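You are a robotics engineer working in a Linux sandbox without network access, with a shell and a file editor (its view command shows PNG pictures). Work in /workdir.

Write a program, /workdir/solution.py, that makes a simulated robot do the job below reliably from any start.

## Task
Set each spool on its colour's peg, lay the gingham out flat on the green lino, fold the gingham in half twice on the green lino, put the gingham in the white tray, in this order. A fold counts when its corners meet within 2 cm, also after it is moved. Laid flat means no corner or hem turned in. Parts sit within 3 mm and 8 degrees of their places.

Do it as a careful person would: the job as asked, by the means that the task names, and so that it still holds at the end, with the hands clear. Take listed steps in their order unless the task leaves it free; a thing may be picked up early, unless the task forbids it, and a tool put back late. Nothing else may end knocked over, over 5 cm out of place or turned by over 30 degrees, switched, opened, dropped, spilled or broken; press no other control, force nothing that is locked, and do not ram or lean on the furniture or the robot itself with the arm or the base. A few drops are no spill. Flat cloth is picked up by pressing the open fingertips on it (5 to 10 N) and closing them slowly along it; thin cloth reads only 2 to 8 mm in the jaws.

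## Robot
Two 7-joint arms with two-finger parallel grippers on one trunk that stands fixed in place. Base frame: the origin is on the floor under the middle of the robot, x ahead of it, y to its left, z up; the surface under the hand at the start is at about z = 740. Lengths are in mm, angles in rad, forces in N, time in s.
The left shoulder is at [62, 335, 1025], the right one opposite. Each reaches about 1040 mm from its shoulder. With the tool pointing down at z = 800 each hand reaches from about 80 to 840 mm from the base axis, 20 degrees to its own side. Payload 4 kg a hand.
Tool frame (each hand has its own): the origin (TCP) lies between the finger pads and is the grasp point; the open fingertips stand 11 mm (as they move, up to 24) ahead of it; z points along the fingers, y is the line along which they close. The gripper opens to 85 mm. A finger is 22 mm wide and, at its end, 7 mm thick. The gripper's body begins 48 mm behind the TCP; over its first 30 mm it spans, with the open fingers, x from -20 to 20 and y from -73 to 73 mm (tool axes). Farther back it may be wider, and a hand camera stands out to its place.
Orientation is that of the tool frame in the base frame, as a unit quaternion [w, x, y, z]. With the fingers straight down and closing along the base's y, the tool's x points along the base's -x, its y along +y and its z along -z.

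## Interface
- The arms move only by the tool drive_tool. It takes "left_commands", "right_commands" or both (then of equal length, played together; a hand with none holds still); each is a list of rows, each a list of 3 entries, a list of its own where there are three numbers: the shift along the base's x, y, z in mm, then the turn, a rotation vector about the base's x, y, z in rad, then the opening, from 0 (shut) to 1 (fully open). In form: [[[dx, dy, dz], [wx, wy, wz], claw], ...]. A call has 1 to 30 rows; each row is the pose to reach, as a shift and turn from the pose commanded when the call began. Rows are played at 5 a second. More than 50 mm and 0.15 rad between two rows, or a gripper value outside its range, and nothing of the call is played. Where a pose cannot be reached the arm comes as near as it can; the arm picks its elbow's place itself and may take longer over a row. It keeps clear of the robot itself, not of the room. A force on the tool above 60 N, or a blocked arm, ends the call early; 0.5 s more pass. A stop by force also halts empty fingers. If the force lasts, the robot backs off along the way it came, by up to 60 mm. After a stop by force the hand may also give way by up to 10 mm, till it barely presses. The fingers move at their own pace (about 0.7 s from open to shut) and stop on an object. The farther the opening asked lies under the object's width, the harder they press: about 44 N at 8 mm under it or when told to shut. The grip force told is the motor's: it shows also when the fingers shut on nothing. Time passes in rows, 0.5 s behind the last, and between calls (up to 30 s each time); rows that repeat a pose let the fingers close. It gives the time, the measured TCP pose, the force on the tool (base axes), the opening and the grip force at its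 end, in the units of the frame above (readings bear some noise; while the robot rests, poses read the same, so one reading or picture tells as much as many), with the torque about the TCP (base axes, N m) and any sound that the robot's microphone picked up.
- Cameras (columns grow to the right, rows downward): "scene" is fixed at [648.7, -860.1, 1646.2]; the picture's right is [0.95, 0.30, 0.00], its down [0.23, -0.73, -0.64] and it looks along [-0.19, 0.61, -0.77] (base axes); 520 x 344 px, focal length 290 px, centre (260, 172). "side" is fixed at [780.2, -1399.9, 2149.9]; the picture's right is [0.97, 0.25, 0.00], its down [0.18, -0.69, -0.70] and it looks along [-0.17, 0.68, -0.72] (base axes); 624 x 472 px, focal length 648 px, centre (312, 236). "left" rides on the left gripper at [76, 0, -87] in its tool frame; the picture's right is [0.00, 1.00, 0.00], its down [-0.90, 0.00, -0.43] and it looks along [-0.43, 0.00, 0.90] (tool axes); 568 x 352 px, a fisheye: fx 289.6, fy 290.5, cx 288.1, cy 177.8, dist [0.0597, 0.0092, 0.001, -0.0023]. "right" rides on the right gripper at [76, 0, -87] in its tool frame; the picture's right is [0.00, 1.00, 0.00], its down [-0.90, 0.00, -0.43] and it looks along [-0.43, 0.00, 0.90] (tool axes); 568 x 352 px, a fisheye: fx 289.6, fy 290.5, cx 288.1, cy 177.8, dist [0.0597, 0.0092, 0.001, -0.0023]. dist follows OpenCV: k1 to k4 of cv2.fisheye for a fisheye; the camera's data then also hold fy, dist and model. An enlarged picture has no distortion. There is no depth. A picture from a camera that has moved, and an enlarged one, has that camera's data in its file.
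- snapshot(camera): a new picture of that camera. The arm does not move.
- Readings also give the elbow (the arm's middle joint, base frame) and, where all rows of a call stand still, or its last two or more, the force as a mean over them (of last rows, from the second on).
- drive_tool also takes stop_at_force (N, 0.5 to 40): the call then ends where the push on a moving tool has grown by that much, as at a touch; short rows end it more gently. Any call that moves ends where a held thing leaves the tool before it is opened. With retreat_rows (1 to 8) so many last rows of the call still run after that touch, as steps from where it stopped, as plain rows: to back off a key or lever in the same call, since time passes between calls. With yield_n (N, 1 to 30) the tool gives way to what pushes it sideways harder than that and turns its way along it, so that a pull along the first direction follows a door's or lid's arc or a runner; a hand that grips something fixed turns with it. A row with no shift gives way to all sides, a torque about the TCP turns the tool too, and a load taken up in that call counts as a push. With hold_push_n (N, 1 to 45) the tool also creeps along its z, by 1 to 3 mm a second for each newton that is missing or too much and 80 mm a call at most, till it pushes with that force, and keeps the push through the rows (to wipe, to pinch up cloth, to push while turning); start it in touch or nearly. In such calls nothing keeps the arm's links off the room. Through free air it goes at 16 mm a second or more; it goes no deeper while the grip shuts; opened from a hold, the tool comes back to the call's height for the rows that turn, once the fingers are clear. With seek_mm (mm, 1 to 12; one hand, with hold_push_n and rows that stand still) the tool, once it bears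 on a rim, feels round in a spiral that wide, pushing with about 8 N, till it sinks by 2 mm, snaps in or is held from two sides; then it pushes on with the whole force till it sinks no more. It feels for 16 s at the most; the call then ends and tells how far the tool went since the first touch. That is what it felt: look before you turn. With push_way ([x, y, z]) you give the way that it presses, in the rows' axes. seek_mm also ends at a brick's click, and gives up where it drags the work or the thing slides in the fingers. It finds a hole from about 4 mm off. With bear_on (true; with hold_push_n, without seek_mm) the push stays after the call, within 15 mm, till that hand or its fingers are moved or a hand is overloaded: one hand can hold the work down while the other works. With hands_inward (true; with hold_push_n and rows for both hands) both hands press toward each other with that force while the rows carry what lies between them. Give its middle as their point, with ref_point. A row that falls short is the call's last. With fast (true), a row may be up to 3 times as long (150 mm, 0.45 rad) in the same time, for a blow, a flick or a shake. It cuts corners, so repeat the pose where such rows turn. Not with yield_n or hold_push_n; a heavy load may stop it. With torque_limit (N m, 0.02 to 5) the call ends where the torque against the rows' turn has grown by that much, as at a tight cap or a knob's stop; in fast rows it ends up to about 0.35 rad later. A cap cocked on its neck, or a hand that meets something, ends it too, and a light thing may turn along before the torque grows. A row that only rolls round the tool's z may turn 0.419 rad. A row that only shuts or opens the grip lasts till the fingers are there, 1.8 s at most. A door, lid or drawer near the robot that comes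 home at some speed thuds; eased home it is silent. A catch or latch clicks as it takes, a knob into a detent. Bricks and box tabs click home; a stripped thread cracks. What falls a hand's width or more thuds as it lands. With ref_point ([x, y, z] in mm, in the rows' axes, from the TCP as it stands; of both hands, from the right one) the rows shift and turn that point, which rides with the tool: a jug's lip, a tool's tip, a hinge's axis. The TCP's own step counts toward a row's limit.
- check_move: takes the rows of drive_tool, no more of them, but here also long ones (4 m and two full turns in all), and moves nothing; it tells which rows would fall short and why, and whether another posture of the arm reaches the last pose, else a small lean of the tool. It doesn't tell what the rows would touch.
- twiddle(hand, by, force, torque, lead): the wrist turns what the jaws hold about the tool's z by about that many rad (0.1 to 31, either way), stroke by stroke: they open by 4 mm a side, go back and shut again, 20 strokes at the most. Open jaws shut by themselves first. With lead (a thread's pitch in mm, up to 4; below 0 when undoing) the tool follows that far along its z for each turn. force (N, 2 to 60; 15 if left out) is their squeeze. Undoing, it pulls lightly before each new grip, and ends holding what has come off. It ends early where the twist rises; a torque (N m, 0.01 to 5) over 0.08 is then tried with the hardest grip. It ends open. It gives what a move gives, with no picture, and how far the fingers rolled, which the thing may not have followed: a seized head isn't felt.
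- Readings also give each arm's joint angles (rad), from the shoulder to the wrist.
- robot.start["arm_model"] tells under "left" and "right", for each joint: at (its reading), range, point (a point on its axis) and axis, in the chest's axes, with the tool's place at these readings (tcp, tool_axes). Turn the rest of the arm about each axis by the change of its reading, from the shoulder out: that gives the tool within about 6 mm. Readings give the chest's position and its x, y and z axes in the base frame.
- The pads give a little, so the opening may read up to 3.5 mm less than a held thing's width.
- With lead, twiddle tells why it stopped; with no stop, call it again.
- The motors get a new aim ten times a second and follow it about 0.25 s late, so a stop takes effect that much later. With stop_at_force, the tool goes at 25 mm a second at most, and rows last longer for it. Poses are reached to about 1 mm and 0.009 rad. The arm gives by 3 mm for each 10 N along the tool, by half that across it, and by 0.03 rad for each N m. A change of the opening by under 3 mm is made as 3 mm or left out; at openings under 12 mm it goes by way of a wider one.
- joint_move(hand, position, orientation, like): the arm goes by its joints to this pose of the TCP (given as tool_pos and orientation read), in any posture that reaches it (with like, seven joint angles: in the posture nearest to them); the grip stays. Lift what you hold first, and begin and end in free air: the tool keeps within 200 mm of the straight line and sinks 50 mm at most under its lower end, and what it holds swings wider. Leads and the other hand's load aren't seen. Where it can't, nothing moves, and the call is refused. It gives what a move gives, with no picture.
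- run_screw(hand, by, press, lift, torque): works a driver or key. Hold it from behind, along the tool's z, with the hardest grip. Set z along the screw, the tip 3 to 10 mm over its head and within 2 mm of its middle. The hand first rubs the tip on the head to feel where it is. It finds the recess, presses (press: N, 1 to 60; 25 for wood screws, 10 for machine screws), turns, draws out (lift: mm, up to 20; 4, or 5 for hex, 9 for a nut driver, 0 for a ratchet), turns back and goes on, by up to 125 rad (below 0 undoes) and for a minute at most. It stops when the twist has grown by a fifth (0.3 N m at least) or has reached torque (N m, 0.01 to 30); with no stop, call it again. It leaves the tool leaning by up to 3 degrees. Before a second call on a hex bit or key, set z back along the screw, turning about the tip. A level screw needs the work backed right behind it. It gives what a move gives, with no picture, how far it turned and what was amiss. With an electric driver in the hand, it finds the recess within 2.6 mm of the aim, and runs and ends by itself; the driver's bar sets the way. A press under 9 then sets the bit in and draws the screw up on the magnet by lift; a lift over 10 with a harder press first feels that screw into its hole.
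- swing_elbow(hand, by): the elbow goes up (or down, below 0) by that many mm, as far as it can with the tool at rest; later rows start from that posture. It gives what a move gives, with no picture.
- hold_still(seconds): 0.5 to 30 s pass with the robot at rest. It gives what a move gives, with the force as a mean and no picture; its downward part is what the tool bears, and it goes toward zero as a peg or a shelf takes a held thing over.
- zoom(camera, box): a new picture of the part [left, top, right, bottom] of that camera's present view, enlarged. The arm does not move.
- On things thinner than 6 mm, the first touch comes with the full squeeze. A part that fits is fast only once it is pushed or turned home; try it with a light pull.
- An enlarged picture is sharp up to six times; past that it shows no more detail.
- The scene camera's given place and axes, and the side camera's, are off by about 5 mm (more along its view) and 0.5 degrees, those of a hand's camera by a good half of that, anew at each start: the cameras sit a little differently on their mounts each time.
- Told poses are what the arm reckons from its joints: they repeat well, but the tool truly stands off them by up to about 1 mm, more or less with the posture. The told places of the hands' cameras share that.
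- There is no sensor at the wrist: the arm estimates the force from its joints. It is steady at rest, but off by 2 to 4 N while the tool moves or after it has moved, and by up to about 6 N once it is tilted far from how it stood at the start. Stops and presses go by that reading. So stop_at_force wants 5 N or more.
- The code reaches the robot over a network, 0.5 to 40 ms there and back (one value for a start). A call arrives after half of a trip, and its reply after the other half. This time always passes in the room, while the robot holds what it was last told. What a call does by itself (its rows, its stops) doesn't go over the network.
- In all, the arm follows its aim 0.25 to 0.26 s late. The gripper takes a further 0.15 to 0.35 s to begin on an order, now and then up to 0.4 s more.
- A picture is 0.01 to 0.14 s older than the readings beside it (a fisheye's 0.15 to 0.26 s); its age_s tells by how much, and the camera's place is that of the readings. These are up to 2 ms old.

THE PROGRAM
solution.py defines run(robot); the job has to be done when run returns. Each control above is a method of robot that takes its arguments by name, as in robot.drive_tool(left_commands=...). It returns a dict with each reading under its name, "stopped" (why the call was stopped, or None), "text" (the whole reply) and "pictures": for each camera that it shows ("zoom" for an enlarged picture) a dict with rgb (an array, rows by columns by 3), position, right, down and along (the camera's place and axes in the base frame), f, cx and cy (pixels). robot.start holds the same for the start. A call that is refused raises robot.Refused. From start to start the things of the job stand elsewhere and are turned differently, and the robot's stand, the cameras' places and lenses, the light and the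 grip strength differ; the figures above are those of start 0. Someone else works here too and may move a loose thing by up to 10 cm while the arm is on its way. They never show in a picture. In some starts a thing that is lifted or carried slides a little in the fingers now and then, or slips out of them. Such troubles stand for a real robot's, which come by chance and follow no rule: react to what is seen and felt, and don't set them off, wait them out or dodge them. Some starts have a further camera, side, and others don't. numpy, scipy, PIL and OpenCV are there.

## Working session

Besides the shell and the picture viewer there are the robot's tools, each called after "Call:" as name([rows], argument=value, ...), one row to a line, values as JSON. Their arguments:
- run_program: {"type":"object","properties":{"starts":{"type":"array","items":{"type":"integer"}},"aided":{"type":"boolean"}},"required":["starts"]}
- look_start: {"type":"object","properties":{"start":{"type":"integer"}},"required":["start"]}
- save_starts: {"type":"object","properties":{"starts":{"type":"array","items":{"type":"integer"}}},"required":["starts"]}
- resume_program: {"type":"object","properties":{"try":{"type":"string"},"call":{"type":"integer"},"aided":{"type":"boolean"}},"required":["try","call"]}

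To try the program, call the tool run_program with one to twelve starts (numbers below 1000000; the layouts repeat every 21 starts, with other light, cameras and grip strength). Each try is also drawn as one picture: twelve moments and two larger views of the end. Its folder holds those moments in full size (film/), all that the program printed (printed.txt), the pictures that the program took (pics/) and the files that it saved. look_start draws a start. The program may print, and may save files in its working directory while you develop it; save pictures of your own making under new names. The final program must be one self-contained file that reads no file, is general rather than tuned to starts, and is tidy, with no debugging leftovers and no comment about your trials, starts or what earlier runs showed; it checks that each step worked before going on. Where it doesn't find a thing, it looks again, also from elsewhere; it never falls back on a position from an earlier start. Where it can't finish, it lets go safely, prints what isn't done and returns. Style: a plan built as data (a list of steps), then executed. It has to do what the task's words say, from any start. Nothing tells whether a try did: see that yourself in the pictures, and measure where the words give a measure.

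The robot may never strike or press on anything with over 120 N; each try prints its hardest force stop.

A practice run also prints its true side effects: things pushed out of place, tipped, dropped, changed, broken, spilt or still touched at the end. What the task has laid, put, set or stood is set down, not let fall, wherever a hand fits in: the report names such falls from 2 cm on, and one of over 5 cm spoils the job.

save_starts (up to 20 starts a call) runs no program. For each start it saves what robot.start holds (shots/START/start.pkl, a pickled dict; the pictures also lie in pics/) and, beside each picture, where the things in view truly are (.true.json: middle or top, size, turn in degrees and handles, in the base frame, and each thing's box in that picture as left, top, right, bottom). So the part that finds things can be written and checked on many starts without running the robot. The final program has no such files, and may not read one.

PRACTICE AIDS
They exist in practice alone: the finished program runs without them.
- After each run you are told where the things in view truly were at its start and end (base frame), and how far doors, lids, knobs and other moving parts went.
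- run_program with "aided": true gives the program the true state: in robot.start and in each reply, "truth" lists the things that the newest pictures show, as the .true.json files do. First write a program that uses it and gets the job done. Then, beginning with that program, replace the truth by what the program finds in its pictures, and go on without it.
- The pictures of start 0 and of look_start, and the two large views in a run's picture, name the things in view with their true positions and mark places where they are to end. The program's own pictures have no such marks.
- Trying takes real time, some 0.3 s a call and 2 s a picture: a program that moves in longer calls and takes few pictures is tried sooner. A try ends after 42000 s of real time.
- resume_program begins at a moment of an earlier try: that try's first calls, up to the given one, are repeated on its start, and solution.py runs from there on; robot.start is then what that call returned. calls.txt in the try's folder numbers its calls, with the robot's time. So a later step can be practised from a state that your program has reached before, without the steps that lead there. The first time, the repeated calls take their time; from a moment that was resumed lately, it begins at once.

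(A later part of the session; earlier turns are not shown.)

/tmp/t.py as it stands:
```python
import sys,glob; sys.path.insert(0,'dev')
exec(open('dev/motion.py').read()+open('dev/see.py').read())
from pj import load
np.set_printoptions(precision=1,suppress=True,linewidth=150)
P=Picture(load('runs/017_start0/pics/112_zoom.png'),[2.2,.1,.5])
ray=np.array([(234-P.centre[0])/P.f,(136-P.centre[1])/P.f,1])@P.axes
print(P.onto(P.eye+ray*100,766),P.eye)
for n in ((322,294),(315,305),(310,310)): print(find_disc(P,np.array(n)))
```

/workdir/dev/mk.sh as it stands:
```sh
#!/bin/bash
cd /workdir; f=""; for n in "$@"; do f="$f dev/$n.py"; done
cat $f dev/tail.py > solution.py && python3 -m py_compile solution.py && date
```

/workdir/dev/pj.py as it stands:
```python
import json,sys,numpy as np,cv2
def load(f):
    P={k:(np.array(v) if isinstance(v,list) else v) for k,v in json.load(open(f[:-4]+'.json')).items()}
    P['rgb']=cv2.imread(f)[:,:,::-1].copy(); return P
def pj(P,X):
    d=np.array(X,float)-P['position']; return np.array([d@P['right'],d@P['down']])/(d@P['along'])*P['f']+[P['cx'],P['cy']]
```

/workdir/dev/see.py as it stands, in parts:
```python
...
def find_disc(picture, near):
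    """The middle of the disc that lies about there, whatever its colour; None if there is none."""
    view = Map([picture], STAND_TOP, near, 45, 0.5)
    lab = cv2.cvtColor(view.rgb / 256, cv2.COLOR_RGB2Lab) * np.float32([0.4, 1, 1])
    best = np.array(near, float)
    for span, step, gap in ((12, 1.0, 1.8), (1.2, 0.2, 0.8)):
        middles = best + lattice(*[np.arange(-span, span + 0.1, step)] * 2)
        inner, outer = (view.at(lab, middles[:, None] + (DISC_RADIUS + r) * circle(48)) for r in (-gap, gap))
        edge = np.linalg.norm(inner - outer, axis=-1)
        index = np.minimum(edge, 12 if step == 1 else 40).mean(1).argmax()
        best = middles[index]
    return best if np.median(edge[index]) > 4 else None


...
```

```bash
cd /workdir && sed -i 's/view = Map(\[picture\], STAND_TOP, near, 45, 0.5)/view = Map([picture], STAND_TOP, near, 50, 0.5)/; s/for span, step, gap in ((12, 1.0, 1.8), (1.2, 0.2, 0.8)):/for span, step, gap in ((20, 1.0, 1.8), (1.2, 0.2, 0.8)):/' dev/see.py && python3 /tmp/t.py && dev/mk.sh motion see bench spools log e12 && python3 summ2.py 2>/dev/null | head -30
```

```text
[325.2 311.3] [418.3 292.8 926.6]
[323.  310.8]
[323.  310.8]
[323.  310.8]
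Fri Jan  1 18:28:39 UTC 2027
 0 L[540 -85] tray[-108 -305]/10 g[183 332]  red(122,-79,769) gre(131,-17,769) blu(-109,-24,769) yel(-60,-48,769) bla(60,-48,769)
 1 L[540 -35] tray[-115 -247]/-11 g[187 276]  red(0,-48,769) gre(129,-65,769) blu(-152,-62,769) yel(-58,-79,769) bla(60,-48,769)
 2 L[590 -35] tray[-116 -362]/7 g[205 335]  red(0,-48,769) gre(167,-93,765 T17/92) blu(-148,-71,769) yel(-60,-48,769) bla(60,-48,769)
 3 L[ 540 -135] tray[-137 -377]/-3 g[205 335]  red(24,-25,769) gre(150,-56,769) blu(85,-33,769) yel(-60,-48,769) bla(66,-77,769)
 4 L[490 -85] tray[-130 -347]/-8 g[185 277]  red(-14,-23,769) gre(72,-117,754 T90/-167) blu(137,-63,769) yel(-60,-48,769) bla(-153,-99,764 T19/125)
 5 L[ 490 -185] tray[ -73 -336]/2 g[205 335]  red(13,-29,769) gre(114,-32,769) blu(-150,-79,769) yel(-60,-48,769) bla(193,-115,754 T90/-175)
 6 L[540 -85] tray[ -99 -321]/6 g[189 288]  red(0,-48,769) gre(153,-127,754 T90/179) blu(-120,-48,769) yel(-69,-19,769) bla(60,-48,769)
 7 L[ 540 -135] tray[-103 -260]/-3 g[187 357]  red(-7,-56,769) gre(129,-116,754 T90/7) blu(-144,-50,769) yel(-85,-64,769) bla(60,-48,769)
 8 L[590 -85] tray[-114 -345]/17 g[188 320]  red(0,-48,769) gre(148,-24,769) blu(-120,-48,769) yel(-60,-48,769) bla(60,-48,769)
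 9 L[540 -85] tray[-125 -311]/9 g[190 309]  red(4,-65,769) gre(150,-58,769) blu(-87,-116,754 T90/2) yel(-69,-31,769) bla(70,-53,769)
10 L[540 -35] tray[ -94 -266]/-17 g[182 318]  red(34,-37,769) gre(135,-116,754 T90/9) blu(-147,-114,754 T90/176) yel(-130,-29,769) bla(-66,-27,769)
11 L[ 590 -185] tray[-145 -275]/-2 g[205 335]  red(113,-111,754 T90/-8) gre(181,-43,754 T90/95) blu(-35,-111,754 T90/175) yel(-36,-31,769) bla(31,-42,769)
12 L[540 -35] tray[ -99 -327]/18 g[205 335]  red(-154,-33,769) gre(140,-43,769) blu(-51,-42,769) yel(-117,-118,754 T90/172) bla(60,-48,769)
13 L[ 490 -135] tray[ -78 -342]/5 g[182 322]  red(-5,-113,754 T90/-171) gre(143,-25,769) blu(-120,-48,769) yel(-60,-48,769) bla(67,-121,754 T90/-11)
14 L[490 -35] tray[ -98 -331]/13 g[195 309]  red(64,-25,769) gre(150,-114,754 T90/16) blu(-68,-112,754 T90/174) yel(-60,-19,769) bla(36,-115,754 T90/-7)
15 L[540 -85] tray[-111 -334]/0 g[170 313]  red(-1,-21,769) gre(129,-32,769) blu(-120,-48,769) yel(-60,-48,769) bla(60,-48,769)
16 L[490 -35] tray[ -67 -374]/-1 g[173 291]  red(-8,-98,765 T18/-50) gre(107,-36,769) blu(-129,-104,754 T90/164) yel(-89,-27,769) bla(-95,-115,754 T90/172)
17 L[ 590 -185] tray[ -87 -299]/1 g[205 335]  red(-47,-108,754 T90/7) gre(110,-66,769) blu(-151,-67,769) yel(-57,-29,769) bla(202,-52,755 T90/85)
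18 L[ 490 -135] tray[-105 -318]/-9 g[205 335]  red(4,-36,769) gre(173,-45,761) blu(-148,-55,769) yel(-60,-48,769) bla(109,-30,769)
19 L[490  15] tray[-121 -368]/-4 g[184 344]  red(-1,-79,769) gre(148,-68,769) blu(-147,-21,769) yel(-60,-48,769) bla(79,-55,769)
20 L[540 -85] tray[ -79 -304]/-4 g[205 335]  red(-39,-118,754 T90/-7) gre(184,-80,754 T90/87) blu(-120,-48,769) yel(53,-98,761) bla(60,-48,769)
{'black linen spool', 'binding leaflet', 'thread board', 'red linen spool', 'gingham', 'white tray', 'yellow linen spool', 'thread stand', 'yellow painting t-shirt', 'blue linen spool', 'green linen spool', 'fabric tray', 'green lino'}
[]
0 [('scene', (344, 520), 289.9, None), ('right', (352, 568), 289.6, 'fisheye'), ('left', (352, 568), 289.6, 'fisheye'), ('side', (472, 624), 648.4, None)]
3 [('scene', (344, 520), 472.6, None), ('right', (352, 568), 289.6, 'fisheye'), ('left', (352, 568), 289.6, 'fisheye'), ('side', (472, 624), 643.1, None)]
6 [('scene', (344, 520), 415.7, None), ('right', (352, 568), 289.6, 'fisheye'), ('left', (352, 568), 289.6, 'fisheye'), ('side', (472, 624), 410.7, None)]
9 [('scene', (344, 520), 285.1, None), ('right', (352, 568), 289.6, 'fisheye'), ('left', (352, 568), 289.6, 'fisheye'), ('side', (472, 624), 568.9, None)]
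12 [('scene', (344, 520), 277.8, None), ('right', (352, 568), 289.6, 'fisheye'), ('left', (352, 568), 289.6, 'fisheye'), ('side', (472, 624), 540.9, None)]
15 [('scene', (344, 520), 472.6, None), ('right', (352, 568), 289.6, 'fisheye'), ('left', (352, 568), 289.6, 'fisheye'), ('side', (472, 624), 445.1, None)]
18 [('scene', (344, 520), 284.7, None), ('right', (352, 568), 289.6, 'fisheye'), ('left', (352, 568), 289.6, 'fisheye'), ('side', (472, 624), 648.4, None)]
```

Call:
run_program(starts=[0,1,3,7,10,16,19,20], aided=true)

```text
start 0: the program ran to its end; ended at 208 s after 149 calls; force stops 0; side effects: none; picture: runs/018_start0/film.png
truly, at the start (base frame, mm): red linen spool middle [565.0, 176.0, 769.0], turned 163.0 degrees; green linen spool middle [574.0, 238.0, 769.0], turned -177.0 degrees; blue linen spool middle [334.0, 231.0, 769.0], turned -153.0 degrees; yellow linen spool middle [383.0, 207.0, 769.0], turned -90.0 degrees; black linen spool middle [503.0, 207.0, 769.0], turned -90.0 degrees; gingham middle [723.0, 247.0, 761.0], its own corners [[741.0, 226.0, 743.0], [740.0, 115.0, 752.0], [776.0, 162.0, 754.0], [647.0, 346.0, 741.0]], 26% lying open; green lino top [540.0, -85.0, 740.0], turned -90.0 degrees; fabric tray top [432.0, -390.0, 744.0], turned -80.0 degrees; thread stand middle [443.0, 295.0, 772.0], turned -90.0 degrees; thread board middle [443.0, 255.0, 744.0], turned -90.0 degrees
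truly, at the end (base frame, mm): red linen spool middle [325.0, 296.0, 787.0], turned -137.0 degrees; green linen spool middle [385.0, 296.0, 787.0], turned -87.0 degrees; blue linen spool middle [445.0, 296.0, 787.0], turned -93.0 degrees; yellow linen spool middle [504.0, 296.0, 787.0], turned -67.0 degrees; black linen spool middle [564.0, 296.0, 787.0], turned -61.0 degrees; gingham middle [723.0, 247.0, 761.0], its own corners [[741.0, 226.0, 743.0], [740.0, 115.0, 752.0], [776.0, 162.0, 754.0], [647.0, 346.0, 741.0]], 26% lying open; green lino top [540.0, -85.0, 740.0], turned -90.0 degrees; fabric tray top [432.0, -390.0, 744.0], turned -80.0 degrees; white tray middle [432.0, -390.0, 755.0], turned -80.0 degrees; wing nut middle [577.0, -620.0, 751.0], turned -10.0 degrees; black collar middle [545.0, -665.0, 746.0], turned -90.0 degrees; binding leaflet middle [932.0, 150.0, 873.0], turned -90.0 degrees; red journal middle [615.0, -745.0, 801.0], turned -180.0 degrees; black collar middle [610.0, -665.0, 746.0], turned -90.0 degrees; wing nut middle [642.0, -620.0, 751.0], turned 7.0 degrees; thread board middle [443.0, 255.0, 744.0], turned -90.0 degrees
EXC

start 1: the program ran to its end; ended at 212 s after 147 calls; force stops 0; side effects: none; picture: runs/018_start1/film.png
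truly, at the start (base frame, mm): red linen spool middle [443.0, 257.0, 769.0], turned -90.0 degrees; green linen spool middle [572.0, 240.0, 769.0], turned -147.0 degrees; blue linen spool middle [291.0, 243.0, 769.0], turned -75.0 degrees; yellow linen spool middle [385.0, 226.0, 769.0], turned -132.0 degrees; black linen spool middle [503.0, 257.0, 769.0], turned -90.0 degrees; gingham middle [727.0, 241.0, 766.0], its own corners [[738.0, 214.0, 751.0], [773.0, 113.0, 759.0], [767.0, 150.0, 770.0], [643.0, 315.0, 742.0]], 17% lying open; green lino top [540.0, -35.0, 740.0], turned -90.0 degrees; fabric tray top [425.0, -282.0, 744.0], turned -101.0 degrees; thread stand middle [443.0, 345.0, 772.0], turned -90.0 degrees; thread board middle [443.0, 305.0, 744.0], turned -90.0 degrees; white tray middle [425.0, -282.0, 755.0], turned -101.0 degrees
truly, at the end (base frame, mm): red linen spool middle [322.0, 349.0, 787.0], turned -66.0 degrees; green linen spool middle [382.0, 349.0, 787.0], turned -126.0 degrees; blue linen spool middle [443.0, 348.0, 787.0], turned -67.0 degrees; yellow linen spool middle [502.0, 348.0, 787.0], turned -158.0 degrees; black linen spool middle [562.0, 348.0, 787.0], turned -68.0 degrees; gingham middle [727.0, 241.0, 766.0], its own corners [[738.0, 214.0, 751.0], [773.0, 113.0, 759.0], [767.0, 150.0, 770.0], [643.0, 315.0, 742.0]], 17% lying open; green lino top [540.0, -35.0, 740.0], turned -90.0 degrees; fabric tray top [425.0, -282.0, 744.0], turned -101.0 degrees; black collar middle [545.0, -615.0, 746.0], turned -90.0 degrees; wing nut middle [577.0, -570.0, 751.0], turned -10.0 degrees; red journal middle [615.0, -695.0, 801.0], turned -180.0 degrees; black collar middle [610.0, -615.0, 746.0], turned -90.0 degrees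; white tray middle [425.0, -282.0, 755.0], turned -101.0 degrees; wing nut middle [642.0, -570.0, 751.0], turned 7.0 degrees; yellow painting t-shirt middle [716.0, -360.0, 775.0], its own corners (two of the hem, then the upper outer ends) [[797.0, -365.0, 742.0], [721.0, -383.0, 741.0], [700.0, -262.0, 741.0], [777.0, -433.0, 743.0]], the middle of its top edge [624.0, -307.0, 742.0], 17% lying open; book rest middle [615.0, -695.0, 760.0], turned -90.0 degrees
EXC

start 3: the program ran to its end; ended at 200 s after 148 calls; force stops 0; side effects: none; picture: runs/018_start3/film.png
truly, at the start (base frame, mm): red linen spool middle [467.0, 180.0, 769.0], turned -33.0 degrees; green linen spool middle [593.0, 149.0, 769.0], turned 59.0 degrees; blue linen spool middle [528.0, 172.0, 769.0], turned -179.0 degrees; yellow linen spool middle [383.0, 157.0, 769.0], turned -90.0 degrees; black linen spool middle [509.0, 128.0, 769.0], turned 93.0 degrees; gingham middle [745.0, 200.0, 761.0], its own corners [[762.0, 170.0, 744.0], [780.0, 75.0, 754.0], [784.0, 96.0, 776.0], [677.0, 305.0, 741.0]], 24% lying open; green lino top [540.0, -135.0, 740.0], turned -90.0 degrees; fabric tray top [403.0, -512.0, 744.0], turned -93.0 degrees; thread stand middle [443.0, 245.0, 772.0], turned -90.0 degrees; thread board middle [443.0, 205.0, 744.0], turned -90.0 degrees; yellow painting t-shirt middle [716.0, -460.0, 775.0], its own corners (two of the hem, then the upper outer ends) [[797.0, -464.0, 742.0], [721.0, -483.0, 741.0], [700.0, -361.0, 741.0], [777.0, -533.0, 743.0]], the middle of its top edge [625.0, -407.0, 742.0], 17% lying open
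truly, at the end (base frame, mm): red linen spool middle [324.0, 244.0, 787.0], turned 22.0 degrees; green linen spool middle [383.0, 244.0, 787.0], turned 67.0 degrees; blue linen spool middle [445.0, 245.0, 787.0], turned -89.0 degrees; yellow linen spool middle [503.0, 245.0, 787.0], turned -66.0 degrees; black linen spool middle [564.0, 245.0, 787.0], turned 122.0 degrees; gingham middle [745.0, 200.0, 761.0], its own corners [[762.0, 170.0, 744.0], [780.0, 75.0, 754.0], [784.0, 96.0, 776.0], [677.0, 305.0, 741.0]], 24% lying open; green lino top [540.0, -135.0, 740.0], turned -90.0 degrees; fabric tray top [403.0, -512.0, 744.0], turned -93.0 degrees; white tray middle [403.0, -512.0, 755.0], turned -93.0 degrees; binding leaflet middle [932.0, 100.0, 873.0], turned -90.0 degrees; wing nut middle [577.0, -670.0, 751.0], turned -10.0 degrees; thread board middle [443.0, 205.0, 744.0], turned -90.0 degrees; black collar middle [545.0, -715.0, 746.0], turned -90.0 degrees; thread stand middle [444.0, 245.0, 772.0], turned -90.0 degrees; wing nut middle [642.0, -670.0, 751.0], turned 7.0 degrees; black collar middle [610.0, -715.0, 746.0], turned -90.0 degrees
EXC

start 7: the program ran to its end; ended at 217 s after 156 calls; force stops 0; side effects: none; picture: runs/018_start7/film.png
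truly, at the start (base frame, mm): red linen spool middle [436.0, 149.0, 769.0], turned -4.0 degrees; green linen spool middle [572.0, 89.0, 754.0], turned 7.0 degrees; blue linen spool middle [299.0, 155.0, 769.0], turned -113.0 degrees; yellow linen spool middle [358.0, 141.0, 769.0], turned 163.0 degrees; black linen spool middle [503.0, 157.0, 769.0], turned -90.0 degrees; gingham middle [727.0, 222.0, 763.0], its own corners [[744.0, 183.0, 750.0], [766.0, 82.0, 760.0], [809.0, 230.0, 760.0], [624.0, 319.0, 741.0]], 20% lying open; green lino top [540.0, -135.0, 740.0], turned -90.0 degrees; fabric tray top [437.0, -395.0, 744.0], turned -93.0 degrees; thread stand middle [443.0, 245.0, 772.0], turned -90.0 degrees; thread board middle [443.0, 205.0, 744.0], turned -90.0 degrees; white tray middle [437.0, -395.0, 755.0], turned -93.0 degrees
truly, at the end (base frame, mm): red linen spool middle [324.0, 245.0, 787.0], turned 12.0 degrees; green linen spool middle [384.0, 245.0, 787.0], turned 157.0 degrees; blue linen spool middle [445.0, 245.0, 787.0], turned -67.0 degrees; yellow linen spool middle [505.0, 245.0, 787.0], turned -158.0 degrees; black linen spool middle [565.0, 245.0, 787.0], turned -68.0 degrees; gingham middle [727.0, 222.0, 763.0], its own corners [[744.0, 183.0, 750.0], [766.0, 82.0, 760.0], [809.0, 230.0, 760.0], [624.0, 319.0, 741.0]], 20% lying open; green lino top [540.0, -135.0, 740.0], turned -90.0 degrees; fabric tray top [437.0, -395.0, 744.0], turned -93.0 degrees; white tray middle [437.0, -395.0, 755.0], turned -93.0 degrees; binding leaflet middle [932.0, 100.0, 873.0], turned -90.0 degrees; wing nut middle [577.0, -670.0, 751.0], turned -10.0 degrees; thread board middle [443.0, 205.0, 744.0], turned -90.0 degrees; black collar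 middle [545.0, -715.0, 746.0], turned -90.0 degrees; thread stand middle [445.0, 245.0, 772.0], turned -90.0 degrees; wing nut middle [642.0, -670.0, 751.0], turned 7.0 degrees; black collar middle [610.0, -715.0, 746.0], turned -90.0 degrees
EXC

start 10: the program ran to its end; ended at 25 s after 14 calls; force stops 0; side effects: none; picture: runs/018_start10/film.png
truly, at the start (base frame, mm): red linen spool middle [477.0, 268.0, 769.0], turned 51.0 degrees; green linen spool middle [578.0, 189.0, 754.0], turned 9.0 degrees; blue linen spool middle [296.0, 191.0, 754.0], turned 176.0 degrees; yellow linen spool middle [313.0, 276.0, 769.0], turned -134.0 degrees; black linen spool middle [377.0, 278.0, 769.0], turned -43.0 degrees; gingham middle [722.0, 283.0, 765.0], its own corners [[723.0, 250.0, 741.0], [759.0, 157.0, 760.0], [760.0, 193.0, 775.0], [651.0, 354.0, 741.0]], 16% lying open; green lino top [540.0, -35.0, 740.0], turned -90.0 degrees; fabric tray top [446.0, -301.0, 744.0], turned -107.0 degrees; thread stand middle [443.0, 345.0, 772.0], turned -90.0 degrees; thread board middle [443.0, 305.0, 744.0], turned -90.0 degrees; white tray middle [446.0, -301.0, 755.0], turned -107.0 degrees
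truly, at the end (base frame, mm): red linen spool middle [477.0, 268.0, 769.0], turned 51.0 degrees; green linen spool middle [578.0, 189.0, 754.0], turned 9.0 degrees; blue linen spool middle [296.0, 191.0, 754.0], turned 176.0 degrees; yellow linen spool middle [313.0, 276.0, 769.0], turned -134.0 degrees; black linen spool middle [377.0, 278.0, 769.0], turned -43.0 degrees; gingham middle [722.0, 283.0, 765.0], its own corners [[723.0, 250.0, 741.0], [759.0, 157.0, 760.0], [760.0, 193.0, 775.0], [651.0, 354.0, 741.0]], 16% lying open; green lino top [540.0, -35.0, 740.0], turned -90.0 degrees; fabric tray top [446.0, -301.0, 744.0], turned -107.0 degrees; binding leaflet middle [932.0, 200.0, 873.0], turned -90.0 degrees; mailer leaflet middle [932.0, -270.0, 873.0], turned -90.0 degrees; yellow painting t-shirt middle [716.0, -360.0, 775.0], its own corners (two of the hem, then the upper outer ends) [[797.0, -364.0, 742.0], [721.0, -383.0, 741.0], [700.0, -261.0, 741.0], [777.0, -433.0, 743.0]], the middle of its top edge [624.0, -307.0, 742.0], 17% lying open; black collar middle [545.0, -615.0, 746.0], turned -90.0 degrees; wing nut middle [577.0, -570.0, 751.0], turned -10.0 degrees; red journal middle [615.0, -695.0, 801.0], turned -180.0 degrees; white tray middle [446.0, -301.0, 755.0], turned -107.0 degrees; black collar middle [610.0, -615.0, 746.0], turned -90.0 degrees
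EXC

start 16: the program ran to its end; ended at 403 s after 276 calls; force stops 0; side effects: none; picture: runs/018_start16/film.png
truly, at the start (base frame, mm): red linen spool middle [385.0, 207.0, 765.0], turned -50.0 degrees; green linen spool middle [500.0, 269.0, 769.0], turned 87.0 degrees; blue linen spool middle [264.0, 201.0, 754.0], turned 164.0 degrees; yellow linen spool middle [304.0, 278.0, 769.0], turned 82.0 degrees; black linen spool middle [298.0, 190.0, 754.0], turned 172.0 degrees; gingham middle [663.0, 256.0, 761.0], its own corners [[684.0, 236.0, 743.0], [683.0, 131.0, 752.0], [720.0, 173.0, 741.0], [558.0, 339.0, 741.0]], 25% lying open; green lino top [490.0, -35.0, 740.0], turned -90.0 degrees; fabric tray top [423.0, -409.0, 744.0], turned -91.0 degrees; thread stand middle [393.0, 345.0, 772.0], turned -90.0 degrees; thread board middle [393.0, 305.0, 744.0], turned -90.0 degrees
truly, at the end (base frame, mm): red linen spool middle [274.0, 344.0, 787.0], turned 45.0 degrees; green linen spool middle [333.0, 344.0, 787.0], turned 112.0 degrees; blue linen spool middle [229.0, -225.0, 754.0], turned 106.0 degrees; yellow linen spool middle [453.0, 344.0, 787.0], turned 172.0 degrees; black linen spool middle [514.0, 344.0, 787.0], turned -112.0 degrees; gingham middle [664.0, 257.0, 757.0], its own corners [[692.0, 236.0, 741.0], [677.0, 132.0, 749.0], [721.0, 173.0, 750.0], [558.0, 339.0, 741.0]], 26% lying open; green lino top [490.0, -35.0, 740.0], turned -90.0 degrees; fabric tray top [423.0, -409.0, 744.0], turned -91.0 degrees; binding leaflet middle [882.0, 200.0, 873.0], turned -90.0 degrees; white tray middle [423.0, -409.0, 755.0], turned -91.0 degrees; wing nut middle [527.0, -570.0, 751.0], turned -10.0 degrees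; black collar middle [495.0, -615.0, 746.0], turned -90.0 degrees; red journal middle [565.0, -695.0, 801.0], turned -180.0 degrees; black collar middle [560.0, -615.0, 746.0], turned -90.0 degrees; wing nut middle [592.0, -570.0, 751.0], turned 7.0 degrees; book rest middle [565.0, -695.0, 760.0], turned -90.0 degrees

start 19: the program ran to its end; ended at 204 s after 146 calls; force stops 0; side effects: none; picture: runs/018_start19/film.png
truly, at the start (base frame, mm): red linen spool middle [392.0, 276.0, 769.0], turned -134.0 degrees; green linen spool middle [541.0, 287.0, 769.0], turned 42.0 degrees; blue linen spool middle [246.0, 334.0, 769.0], turned -114.0 degrees; yellow linen spool middle [333.0, 307.0, 769.0], turned -90.0 degrees; black linen spool middle [472.0, 300.0, 769.0], turned 100.0 degrees; gingham middle [674.0, 359.0, 760.0], its own corners [[694.0, 324.0, 741.0], [689.0, 229.0, 757.0], [726.0, 262.0, 765.0], [578.0, 420.0, 741.0]], 23% lying open; green lino top [490.0, 15.0, 740.0], turned -90.0 degrees; fabric tray top [369.0, -353.0, 744.0], turned -94.0 degrees; thread stand middle [393.0, 395.0, 772.0], turned -90.0 degrees; thread board middle [393.0, 355.0, 744.0], turned -90.0 degrees; white tray middle [369.0, -353.0, 755.0], turned -94.0 degrees
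truly, at the end (base frame, mm): red linen spool middle [270.0, 396.0, 787.0], turned -111.0 degrees; green linen spool middle [330.0, 396.0, 787.0], turned 41.0 degrees; blue linen spool middle [390.0, 396.0, 787.0], turned -174.0 degrees; yellow linen spool middle [450.0, 396.0, 787.0], turned -67.0 degrees; black linen spool middle [509.0, 396.0, 787.0], turned 112.0 degrees; gingham middle [674.0, 359.0, 760.0], its own corners [[694.0, 324.0, 741.0], [689.0, 229.0, 757.0], [726.0, 262.0, 765.0], [578.0, 420.0, 741.0]], 23% lying open; green lino top [490.0, 15.0, 740.0], turned -90.0 degrees; fabric tray top [369.0, -353.0, 744.0], turned -94.0 degrees; red journal middle [565.0, -645.0, 801.0], turned -180.0 degrees; black collar middle [495.0, -565.0, 746.0], turned -90.0 degrees; wing nut middle [527.0, -520.0, 751.0], turned -10.0 degrees; yellow painting t-shirt middle [666.0, -310.0, 775.0], its own corners (two of the hem, then the upper outer ends) [[747.0, -314.0, 742.0], [671.0, -333.0, 741.0], [650.0, -211.0, 741.0], [727.0, -383.0, 743.0]], the middle of its top edge [574.0, -257.0, 742.0], 17% lying open; black collar middle [560.0, -565.0, 746.0], turned -90.0 degrees; mailer leaflet middle [882.0, -220.0, 873.0], turned -90.0 degrees; white tray middle [369.0, -353.0, 755.0], turned -94.0 degrees; wing nut middle [592.0, -520.0, 751.0], turned 7.0 degrees
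EXC

start 20: the program ran to its end; ended at 377 s after 250 calls; force stops 0; side effects: none; picture: runs/018_start20/film.png
truly, at the start (base frame, mm): red linen spool middle [404.0, 137.0, 754.0], turned -7.0 degrees; green linen spool middle [627.0, 175.0, 754.0], turned 87.0 degrees; blue linen spool middle [323.0, 207.0, 769.0], turned -90.0 degrees; yellow linen spool middle [496.0, 157.0, 761.0], turned -144.0 degrees; black linen spool middle [503.0, 207.0, 769.0], turned -90.0 degrees; gingham middle [745.0, 250.0, 761.0], its own corners [[762.0, 219.0, 744.0], [780.0, 125.0, 754.0], [784.0, 146.0, 776.0], [677.0, 355.0, 741.0]], 24% lying open; green lino top [540.0, -85.0, 740.0], turned -90.0 degrees; fabric tray top [461.0, -389.0, 744.0], turned -94.0 degrees; thread stand middle [443.0, 295.0, 772.0], turned -90.0 degrees; thread board middle [443.0, 255.0, 744.0], turned -90.0 degrees
truly, at the end (base frame, mm): red linen spool middle [326.0, 293.0, 787.0], turned 158.0 degrees; green linen spool middle [385.0, 294.0, 787.0], turned 167.0 degrees; blue linen spool middle [446.0, 294.0, 787.0], turned -68.0 degrees; yellow linen spool middle [506.0, 294.0, 787.0], turned 112.0 degrees; black linen spool middle [566.0, 294.0, 787.0], turned 0.0 degrees; gingham middle [745.0, 250.0, 761.0], its own corners [[762.0, 219.0, 744.0], [780.0, 125.0, 754.0], [784.0, 146.0, 776.0], [677.0, 355.0, 741.0]], 24% lying open; green lino top [540.0, -85.0, 740.0], turned -90.0 degrees; fabric tray top [461.0, -389.0, 744.0], turned -94.0 degrees; white tray middle [461.0, -389.0, 755.0], turned -94.0 degrees; wing nut middle [577.0, -620.0, 751.0], turned -10.0 degrees; black collar middle [545.0, -665.0, 746.0], turned -90.0 degrees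; binding leaflet middle [932.0, 150.0, 873.0], turned -90.0 degrees; red journal middle [615.0, -745.0, 801.0], turned -180.0 degrees; black collar middle [610.0, -665.0, 746.0], turned -90.0 degrees; wing nut middle [642.0, -620.0, 751.0], turned 7.0 degrees; thread board middle [443.0, 255.0, 744.0], turned -90.0 degrees
EXC
```

```bash
cd /workdir && for s in 0 10 16 20; do echo "== $s"; grep -v '^thread\|^peg' runs/018_start$s/log.txt | cut -c1-330 | grep -v '^  File\|^    ' ; done; for s in 1 3 7 19; do echo "== $s"; grep 'spools:\|NOT OK\|sought\|Error' runs/018_start$s/log.txt | cut -c1-200; done; grep -h '^thread' runs/018_*/log.txt | sort | tr '\n' ';'
```

```text
== 0
[21 t41] {'left': array([2.2, 0.1, 0.5]), 'right': array([2. , 2. , 1.1])}
[30 t54] spool [334.2 231.6] None blue  T0 z769.0 err[0.2 0.6] peg yaw 2.09 lean 0.25 w 44 room 9.9
seated [-0.2 -0.4  0.2]
[49 t79] spool [383.3 207.5] None yello T0 z769.0 err[0.3 0.5] peg yaw 2.62 lean 0.25 w 44 room 27.7
seated [ 0.4 -0.1  0.5]
[71 t107] spool [565.2 176.6] None red l T0 z769.0 err[0.2 0.6] peg yaw 2.09 lean 0.25 w 44 room 23.9
seated [0.5 0.5 0.6]
[93 t135] spool [574.2 239. ] None green T0 z769.0 err[0.2 1. ] peg yaw 1.57 lean 0.25 w 44 room 13.1
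seated [-0.2  0.6  0.2]
[115 t166] spool [503.3 207.9] None black T0 z769.0 err[0.3 0.9] peg yaw 2.62 lean 0.25 w 44 room 27.3
seated [-0.3  0.2 -0.2]
Traceback (most recent call last):
<run_path>.Trouble: the pegs are not in sight

== 10
[14 t25]   NOT OK {'left': (array([704., -15., 870.]), 3.14, array([0., 0.]), array([694.,  -8., 884.]), 3.05, [0.489, 1.318, 0.314, 0.038, -0.323, 1.778, -0.393])} None ['left hand out of reach, approached as far as the arm can: row 12 (row 12: joint 4 at its end (1 is at the shoulder); short by 19.0 mm and 0.087 rad)']
Traceback (most recent call last):
<run_path>.Trouble: a pose is out of reach

== 16
[21 t39] {'left': array([-3.4, -1.2,  1.6]), 'right': array([ 1.6, -0.1,  7.2])}
[30 t52] spool [303.5 277.6] None yello T0 z769.0 err[-0.5 -0.4] peg yaw 1.57 lean 0.25 w 44 room 25.7
seated [ 0.3  0.5 -0.2]
[49 t80] spool [385.6 200.7] None red l T18 z765.0 err[ 0.6 -6.3] move yaw 1.57 lean 0.25 w 48 room 16.8
[55 t89] spool [385.7 200.8] None red l T18 z765.0 err[ 0.7 -6.2] move yaw 1.57 lean 0.25 w 48 room 17.2
[65 t108] spool [ 238.2 -238.7] None red l T0 z761.0 err[0.2 0.3] peg yaw 1.83 lean 0.25 w 44 room 33.1
seated [-0.1 -0.4  0.9]
[84 t133] spool [264.5 201. ] 75 blue  T90 z754.0 err[ 0.5 -0. ] lay yaw 2.88 lean 0.25 w 54 room 5.6
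[90 t140] spool [263.9 201.2] 75 blue  T90 z754.0 err[-0.1  0.2] lay yaw 2.88 lean 0.25 w 54 room 6.0
[100 t158] spool [ 228.5 -223.8] 15 blue  T90 z754.0 err[-0.5  1.2] stand yaw 0.26 lean 0.52 w 42 room 58.3
[101 t161]   NOT OK {'left': (array([ 201., -231.,  805.]), 0.26, array([0.5, 0.1]), array([ 203., -219.,  875.]), 0.62, [1.499, 0.789, -0.061, 1.332, 0.506, 1.124, 0.733])} None ['left hand out of reach, approached as far as the arm can: row 13 (row 13: the arm would meet the other arm; short by 3.0 mm and 0.07 rad)']
spools: a pose is out of reach; looking again
[102 t162]   NOT OK {'left': (array([ 203., -219.,  945.]), 0.62, array([0.4, 0.1]), array([ 203., -218.,  882.]), 0.62, [1.497, 0.778, -0.065, 1.326, 0.504, 1.138, 0.74])} None ['left hand out of reach, approached as far as the arm can: row 1 (row 1: the arm would meet the other arm; short by 28.0 mm and 0.0 rad)']
[108 t170] spool [300.  189.6] 81 black T90 z754.0 err[ 2.  -0.4] stand yaw 1.41 lean 0.52 w 42 room 28.3
[114 t178] spool [299.8 189.7] 81 black T90 z754.0 err[ 1.8 -0.3] stand yaw 1.41 lean 0.52 w 42 room 28.3
[125 t202] spool [456.1 -34.7] None black T0 z761.0 err[0.1 0.3] peg yaw 2.36 lean 0.25 w 44 room 216.9
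seated [ 0.1 -1.1  0.6]
[147 t232] spool [499.7 269.3] None green T0 z769.0 err[-0.3  0.3] peg yaw 2.62 lean 0.25 w 44 room 15.1
seated [ 0.1  0.1 -0.5]
[190 t285] spool [659.1 249.2] None black T0 z787.0 err[145.1 -94.8] peg yaw 2.88 lean 0.25 w 44 room -12.6
[193 t287] spool [659.3 249.6] None black T0 z787.0 err[145.3 -94.4] peg yaw 2.88 lean 0.25 w 44 room -12.6
spools: the fingers missed the spool; looking again
[237 t348] spool [ 228.5 -223.4] 15 blue  T90 z754.0 err[-0.5  1.6] stand yaw 0.26 lean 0.52 w 42 room 58.2
[243 t356] spool [ 228.6 -223.3] 15 blue  T90 z754.0 err[-0.4  1.7] stand yaw 0.26 lean 0.52 w 42 room 58.6
[244 t360]   NOT OK {'left': (array([ 201., -231.,  805.]), 0.26, array([0.5, 0.1]), array([ 207., -206.,  882.]), 0.93, [0.883, 1.293, -1.611, 1.436, -1.581, -1.848, 3.061])} None ['left hand out of reach, approached as far as the arm can: row 10 (row 10: joint 7 at its end (1 is at the shoulder); short by 4.0 mm and 0.087 rad)
spools: a pose is out of reach; looking again
[245 t361]   NOT OK {'left': (array([ 207., -206.,  952.]), 0.93, array([ 0.3, -0. ]), array([ 208., -205.,  888.]), 0.94, [0.883, 1.3, -1.637, 1.429, -1.571, -1.874, 3.061])} None ['left hand out of reach, approached as far as the arm can: row 1 (row 1: joint 7 at its end (1 is at the shoulder); short by 29.0 mm and 0.0 rad)']
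ABORT
== 20
[21 t40] {'left': array([ 1.3, -1.2,  0.7]), 'right': array([ 3.9,  1.4, -1.5])}
[30 t52] spool [323.1 206.6] None blue  T0 z769.0 err[ 0.1 -0.4] peg yaw 2.62 lean 0.25 w 44 room 27.9
seated [-1.5 -0.4 -0.1]
[49 t76] spool [404.3 136.8] 84 red l T90 z754.0 err[ 0.3 -0.2] stand yaw 1.47 lean 0.52 w 42 room 33.5
[55 t82] spool [403.9 136.9] 84 red l T90 z754.0 err[-0.1 -0.1] stand yaw 1.47 lean 0.52 w 42 room 32.8
[66 t105] spool [465.4 -60.4] None red l T0 z761.0 err[ 0.4 -0.4] peg yaw 2.36 lean 0.25 w 44 room 149.9
seated [ 0.  -0.7  0.4]
[88 t132] spool [503.4 207. ] None black T0 z769.0 err[0.4 0. ] peg yaw 1.57 lean 0.25 w 44 room 23.6
seated [0.1 0.3 0.2]
[110 t162] spool [496.7 156. ] None yello T0 z761.0 err[ 0.7 -1. ] move yaw 1.57 lean 0.25 w 48 room 53.0
[116 t169] spool [496.6 156.1] None yello T0 z761.0 err[ 0.6 -0.9] move yaw 1.57 lean 0.25 w 48 room 53.0
[126 t188] spool [ 338.2 -213.8] None yello T0 z761.0 err[0.2 0.2] peg yaw 1.83 lean 0.25 w 44 room 26.8
[133 t200]   NOT OK {'left': (array([505., 296., 862.]), 3.15, array([-0.2, -0. ]), array([461., 159., 862.]), 2.8, [0.052, 0.726, -0.562, 1.578, 0.349, 1.159, -0.37])} stopped in row 9 (left hand): the held thing left the tool; the commanded pose is now the measured one ['stopped in row 9 (left hand): the held thing left the to
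spools: stopped in row 9 (left hand): the held thing left the tool; the commanded pose is now the measured one; looking again
[143 t212] spool [627.  172.3] 177 green T90 z754.0 err[-0.  -2.7] lay yaw 3.09 lean 0 w 42 room 19.1
[149 t220] spool [627.4 176.5] 177 green T90 z754.0 err[0.4 1.5] lay yaw 3.09 lean 0 w 42 room 19.5
[159 t238] spool [635.4 158.7] 72 green T90 z754.0 err[ 2.4 -1.3] stand yaw 1.26 lean 0.52 w 42 room 14.7
[170 t262] spool [635.3 160.3] None green T180 z761.0 err[ 0.3 -0.7] move yaw 2.62 lean 0.25 w 48 room 7.6
[180 t278] spool [638.6 158.7] None green T180 z761.0 err[ 0.6 -0.3] peg yaw 3.67 lean 0.25 w 44 room 34.6
seated [-0.1  0.   0.2]
[202 t308] spool [543.1 108.3] 6 yello T90 z754.0 err[ 0.1 -0.7] stand yaw 3.25 lean 0.52 w 42 room 37.7
[208 t314] spool [542.9 108.2] 6 yello T90 z754.0 err[-0.1 -0.8] stand yaw 3.25 lean 0.52 w 42 room 37.8
[219 t337] spool [525.7 -62.2] None yello T180 z761.0 err[ 0.7 -0.2] peg yaw 2.36 lean 0.25 w 44 room 154.6
seated [-0.5  0.5  0.2]
Traceback (most recent call last):
<run_path>.Trouble: the pegs are not in sight

== 1
[80 t122]   NOT OK {'left': (array([326., 348., 831.]), 3.15, array([-0.2, -0. ]), array([322., 348., 801.]), 3.16, [0.157, 0.534, 0.29, 2.208, -0.194, 0.677, 0.265])} stopped in row 3 (left hand): it
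sought
== 3
== 7
== 19
thread -0.01 -0.08;thread -0.15 0.32;thread -0.22 0.38;thread -0.23 0.34;thread -0.26 0.43;thread -0.28 0.42;thread -0.35 -0.62;thread -0.35 0.46;thread -0.39 -0.48;thread -0.4 -0.46;thread -0.4 -0.53;thread -0.43 -0.49;thread -0.43 -0.5;thread -0.46 -0.49;thread 0.02 -0.08;thread 0.03 -0.12;thread 0.04 -0.11;thread 0.04 -0.13;thread 0.06 -0.05;thread 0.15 -0.17;thread 0.21 -0.89;thread 0.21 -0.96;thread 0.22 -0.97;thread 0.24 -0.97;thread 0.25 -0.9;thread 0.26 -1.04;thread 0.27 -0.97;thread 0.35 -1.08;thread 0.78 -0.11;thread 0.81 -0.17;thread 0.81 -0.18;thread 0.82 -0.17;thread 0.83 -0.11;thread 0.86 -0.18;thread 0.89 -0.29;
```

```bash
cd /workdir && grep -B3 -A4 'NOT OK' runs/018_start1/log.txt | cut -c1-700; ls runs/018_start0/pics | tail -8; cat dev/pj.py dev/show.sh dev/mont.py
```

```text
[68 t102] spool [442.6 258.2] None red l T0 z769.0 err[-0.4  1.2] peg yaw 2.88 lean 0.25 w 44 room 23.0
thread 0.81 -0.17
peg red [323.2 346.6] [321.2 344.8]
[80 t122]   NOT OK {'left': (array([326., 348., 831.]), 3.15, array([-0.2, -0. ]), array([322., 348., 801.]), 3.16, [0.157, 0.534, 0.29, 2.208, -0.194, 0.677, 0.265])} stopped in row 3 (left hand): it sank and bears again, or is held from two sides; the commanded pose is now the measured one ['the left tool went since the first touch: [-4.5, 0.4, -30.0]', 'stopped in row 3 (left hand): it sank and bears again, or is held from two sides; the commanded pose is now the measured one']
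sought
seated [-3.4  1.2 -0.1]
[91 t135] spool [571.5 241.3] None green T0 z769.0 err[-0.5  1.3] peg yaw 2.88 lean 0.25 w 44 room 43.6
thread -0.39 -0.48
166_zoom.json
166_zoom.png
170_zoom.json
170_zoom.png
173_zoom.json
173_zoom.png
176_zoom.json
176_zoom.png
import json,sys,numpy as np,cv2
def load(f):
    P={k:(np.array(v) if isinstance(v,list) else v) for k,v in json.load(open(f[:-4]+'.json')).items()}
    P['rgb']=cv2.imread(f)[:,:,::-1].copy(); return P
def pj(P,X):
    d=np.array(X,float)-P['position']; return np.array([d@P['right'],d@P['down']])/(d@P['along'])*P['f']+[P['cx'],P['cy']]
#!/bin/bash
# show.sh RUN cols width [first last]
d=$(ls -d /workdir/runs/$1*|tail -1)
f=$(ls $d/pics/*.png | grep -v '/000_' | sed -n "${4:-1},${5:-1000}p")
python3 /workdir/dev/mont.py /workdir/view/m.png $2 $3 $f
import sys, cv2, numpy as np
def mont(files, out, cols=3, w=568, h=None, label=True):
    ims=[]
    for f in files:
        im=cv2.imread(f) if isinstance(f,str) else f
        hh=h or int(im.shape[0]*w/im.shape[1])
        s=min(w/im.shape[1], hh/im.shape[0])
        im=cv2.resize(im,(int(im.shape[1]*s),int(im.shape[0]*s)),interpolation=cv2.INTER_AREA if s<1 else cv2.INTER_CUBIC)
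        if label and isinstance(f,str): cv2.putText(im,f.split('/')[-1][:-4],(3,14),0,0.5,(0,255,255),1)
        ims.append(im)
    rows=[]
    for i in range(0,len(ims),cols):
        r=ims[i:i+cols]; H=max(x.shape[0] for x in r)
        row=np.zeros((H,w*cols,3),np.uint8)
        for j,x in enumerate(r): row[:x.shape[0],j*w:j*w+x.shape[1]]=x
        rows.append(row)
    cv2.imwrite(out,np.vstack(rows))
if __name__=='__main__':
    mont(sys.argv[4:], sys.argv[1], int(sys.argv[2]), int(sys.argv[3]))
```

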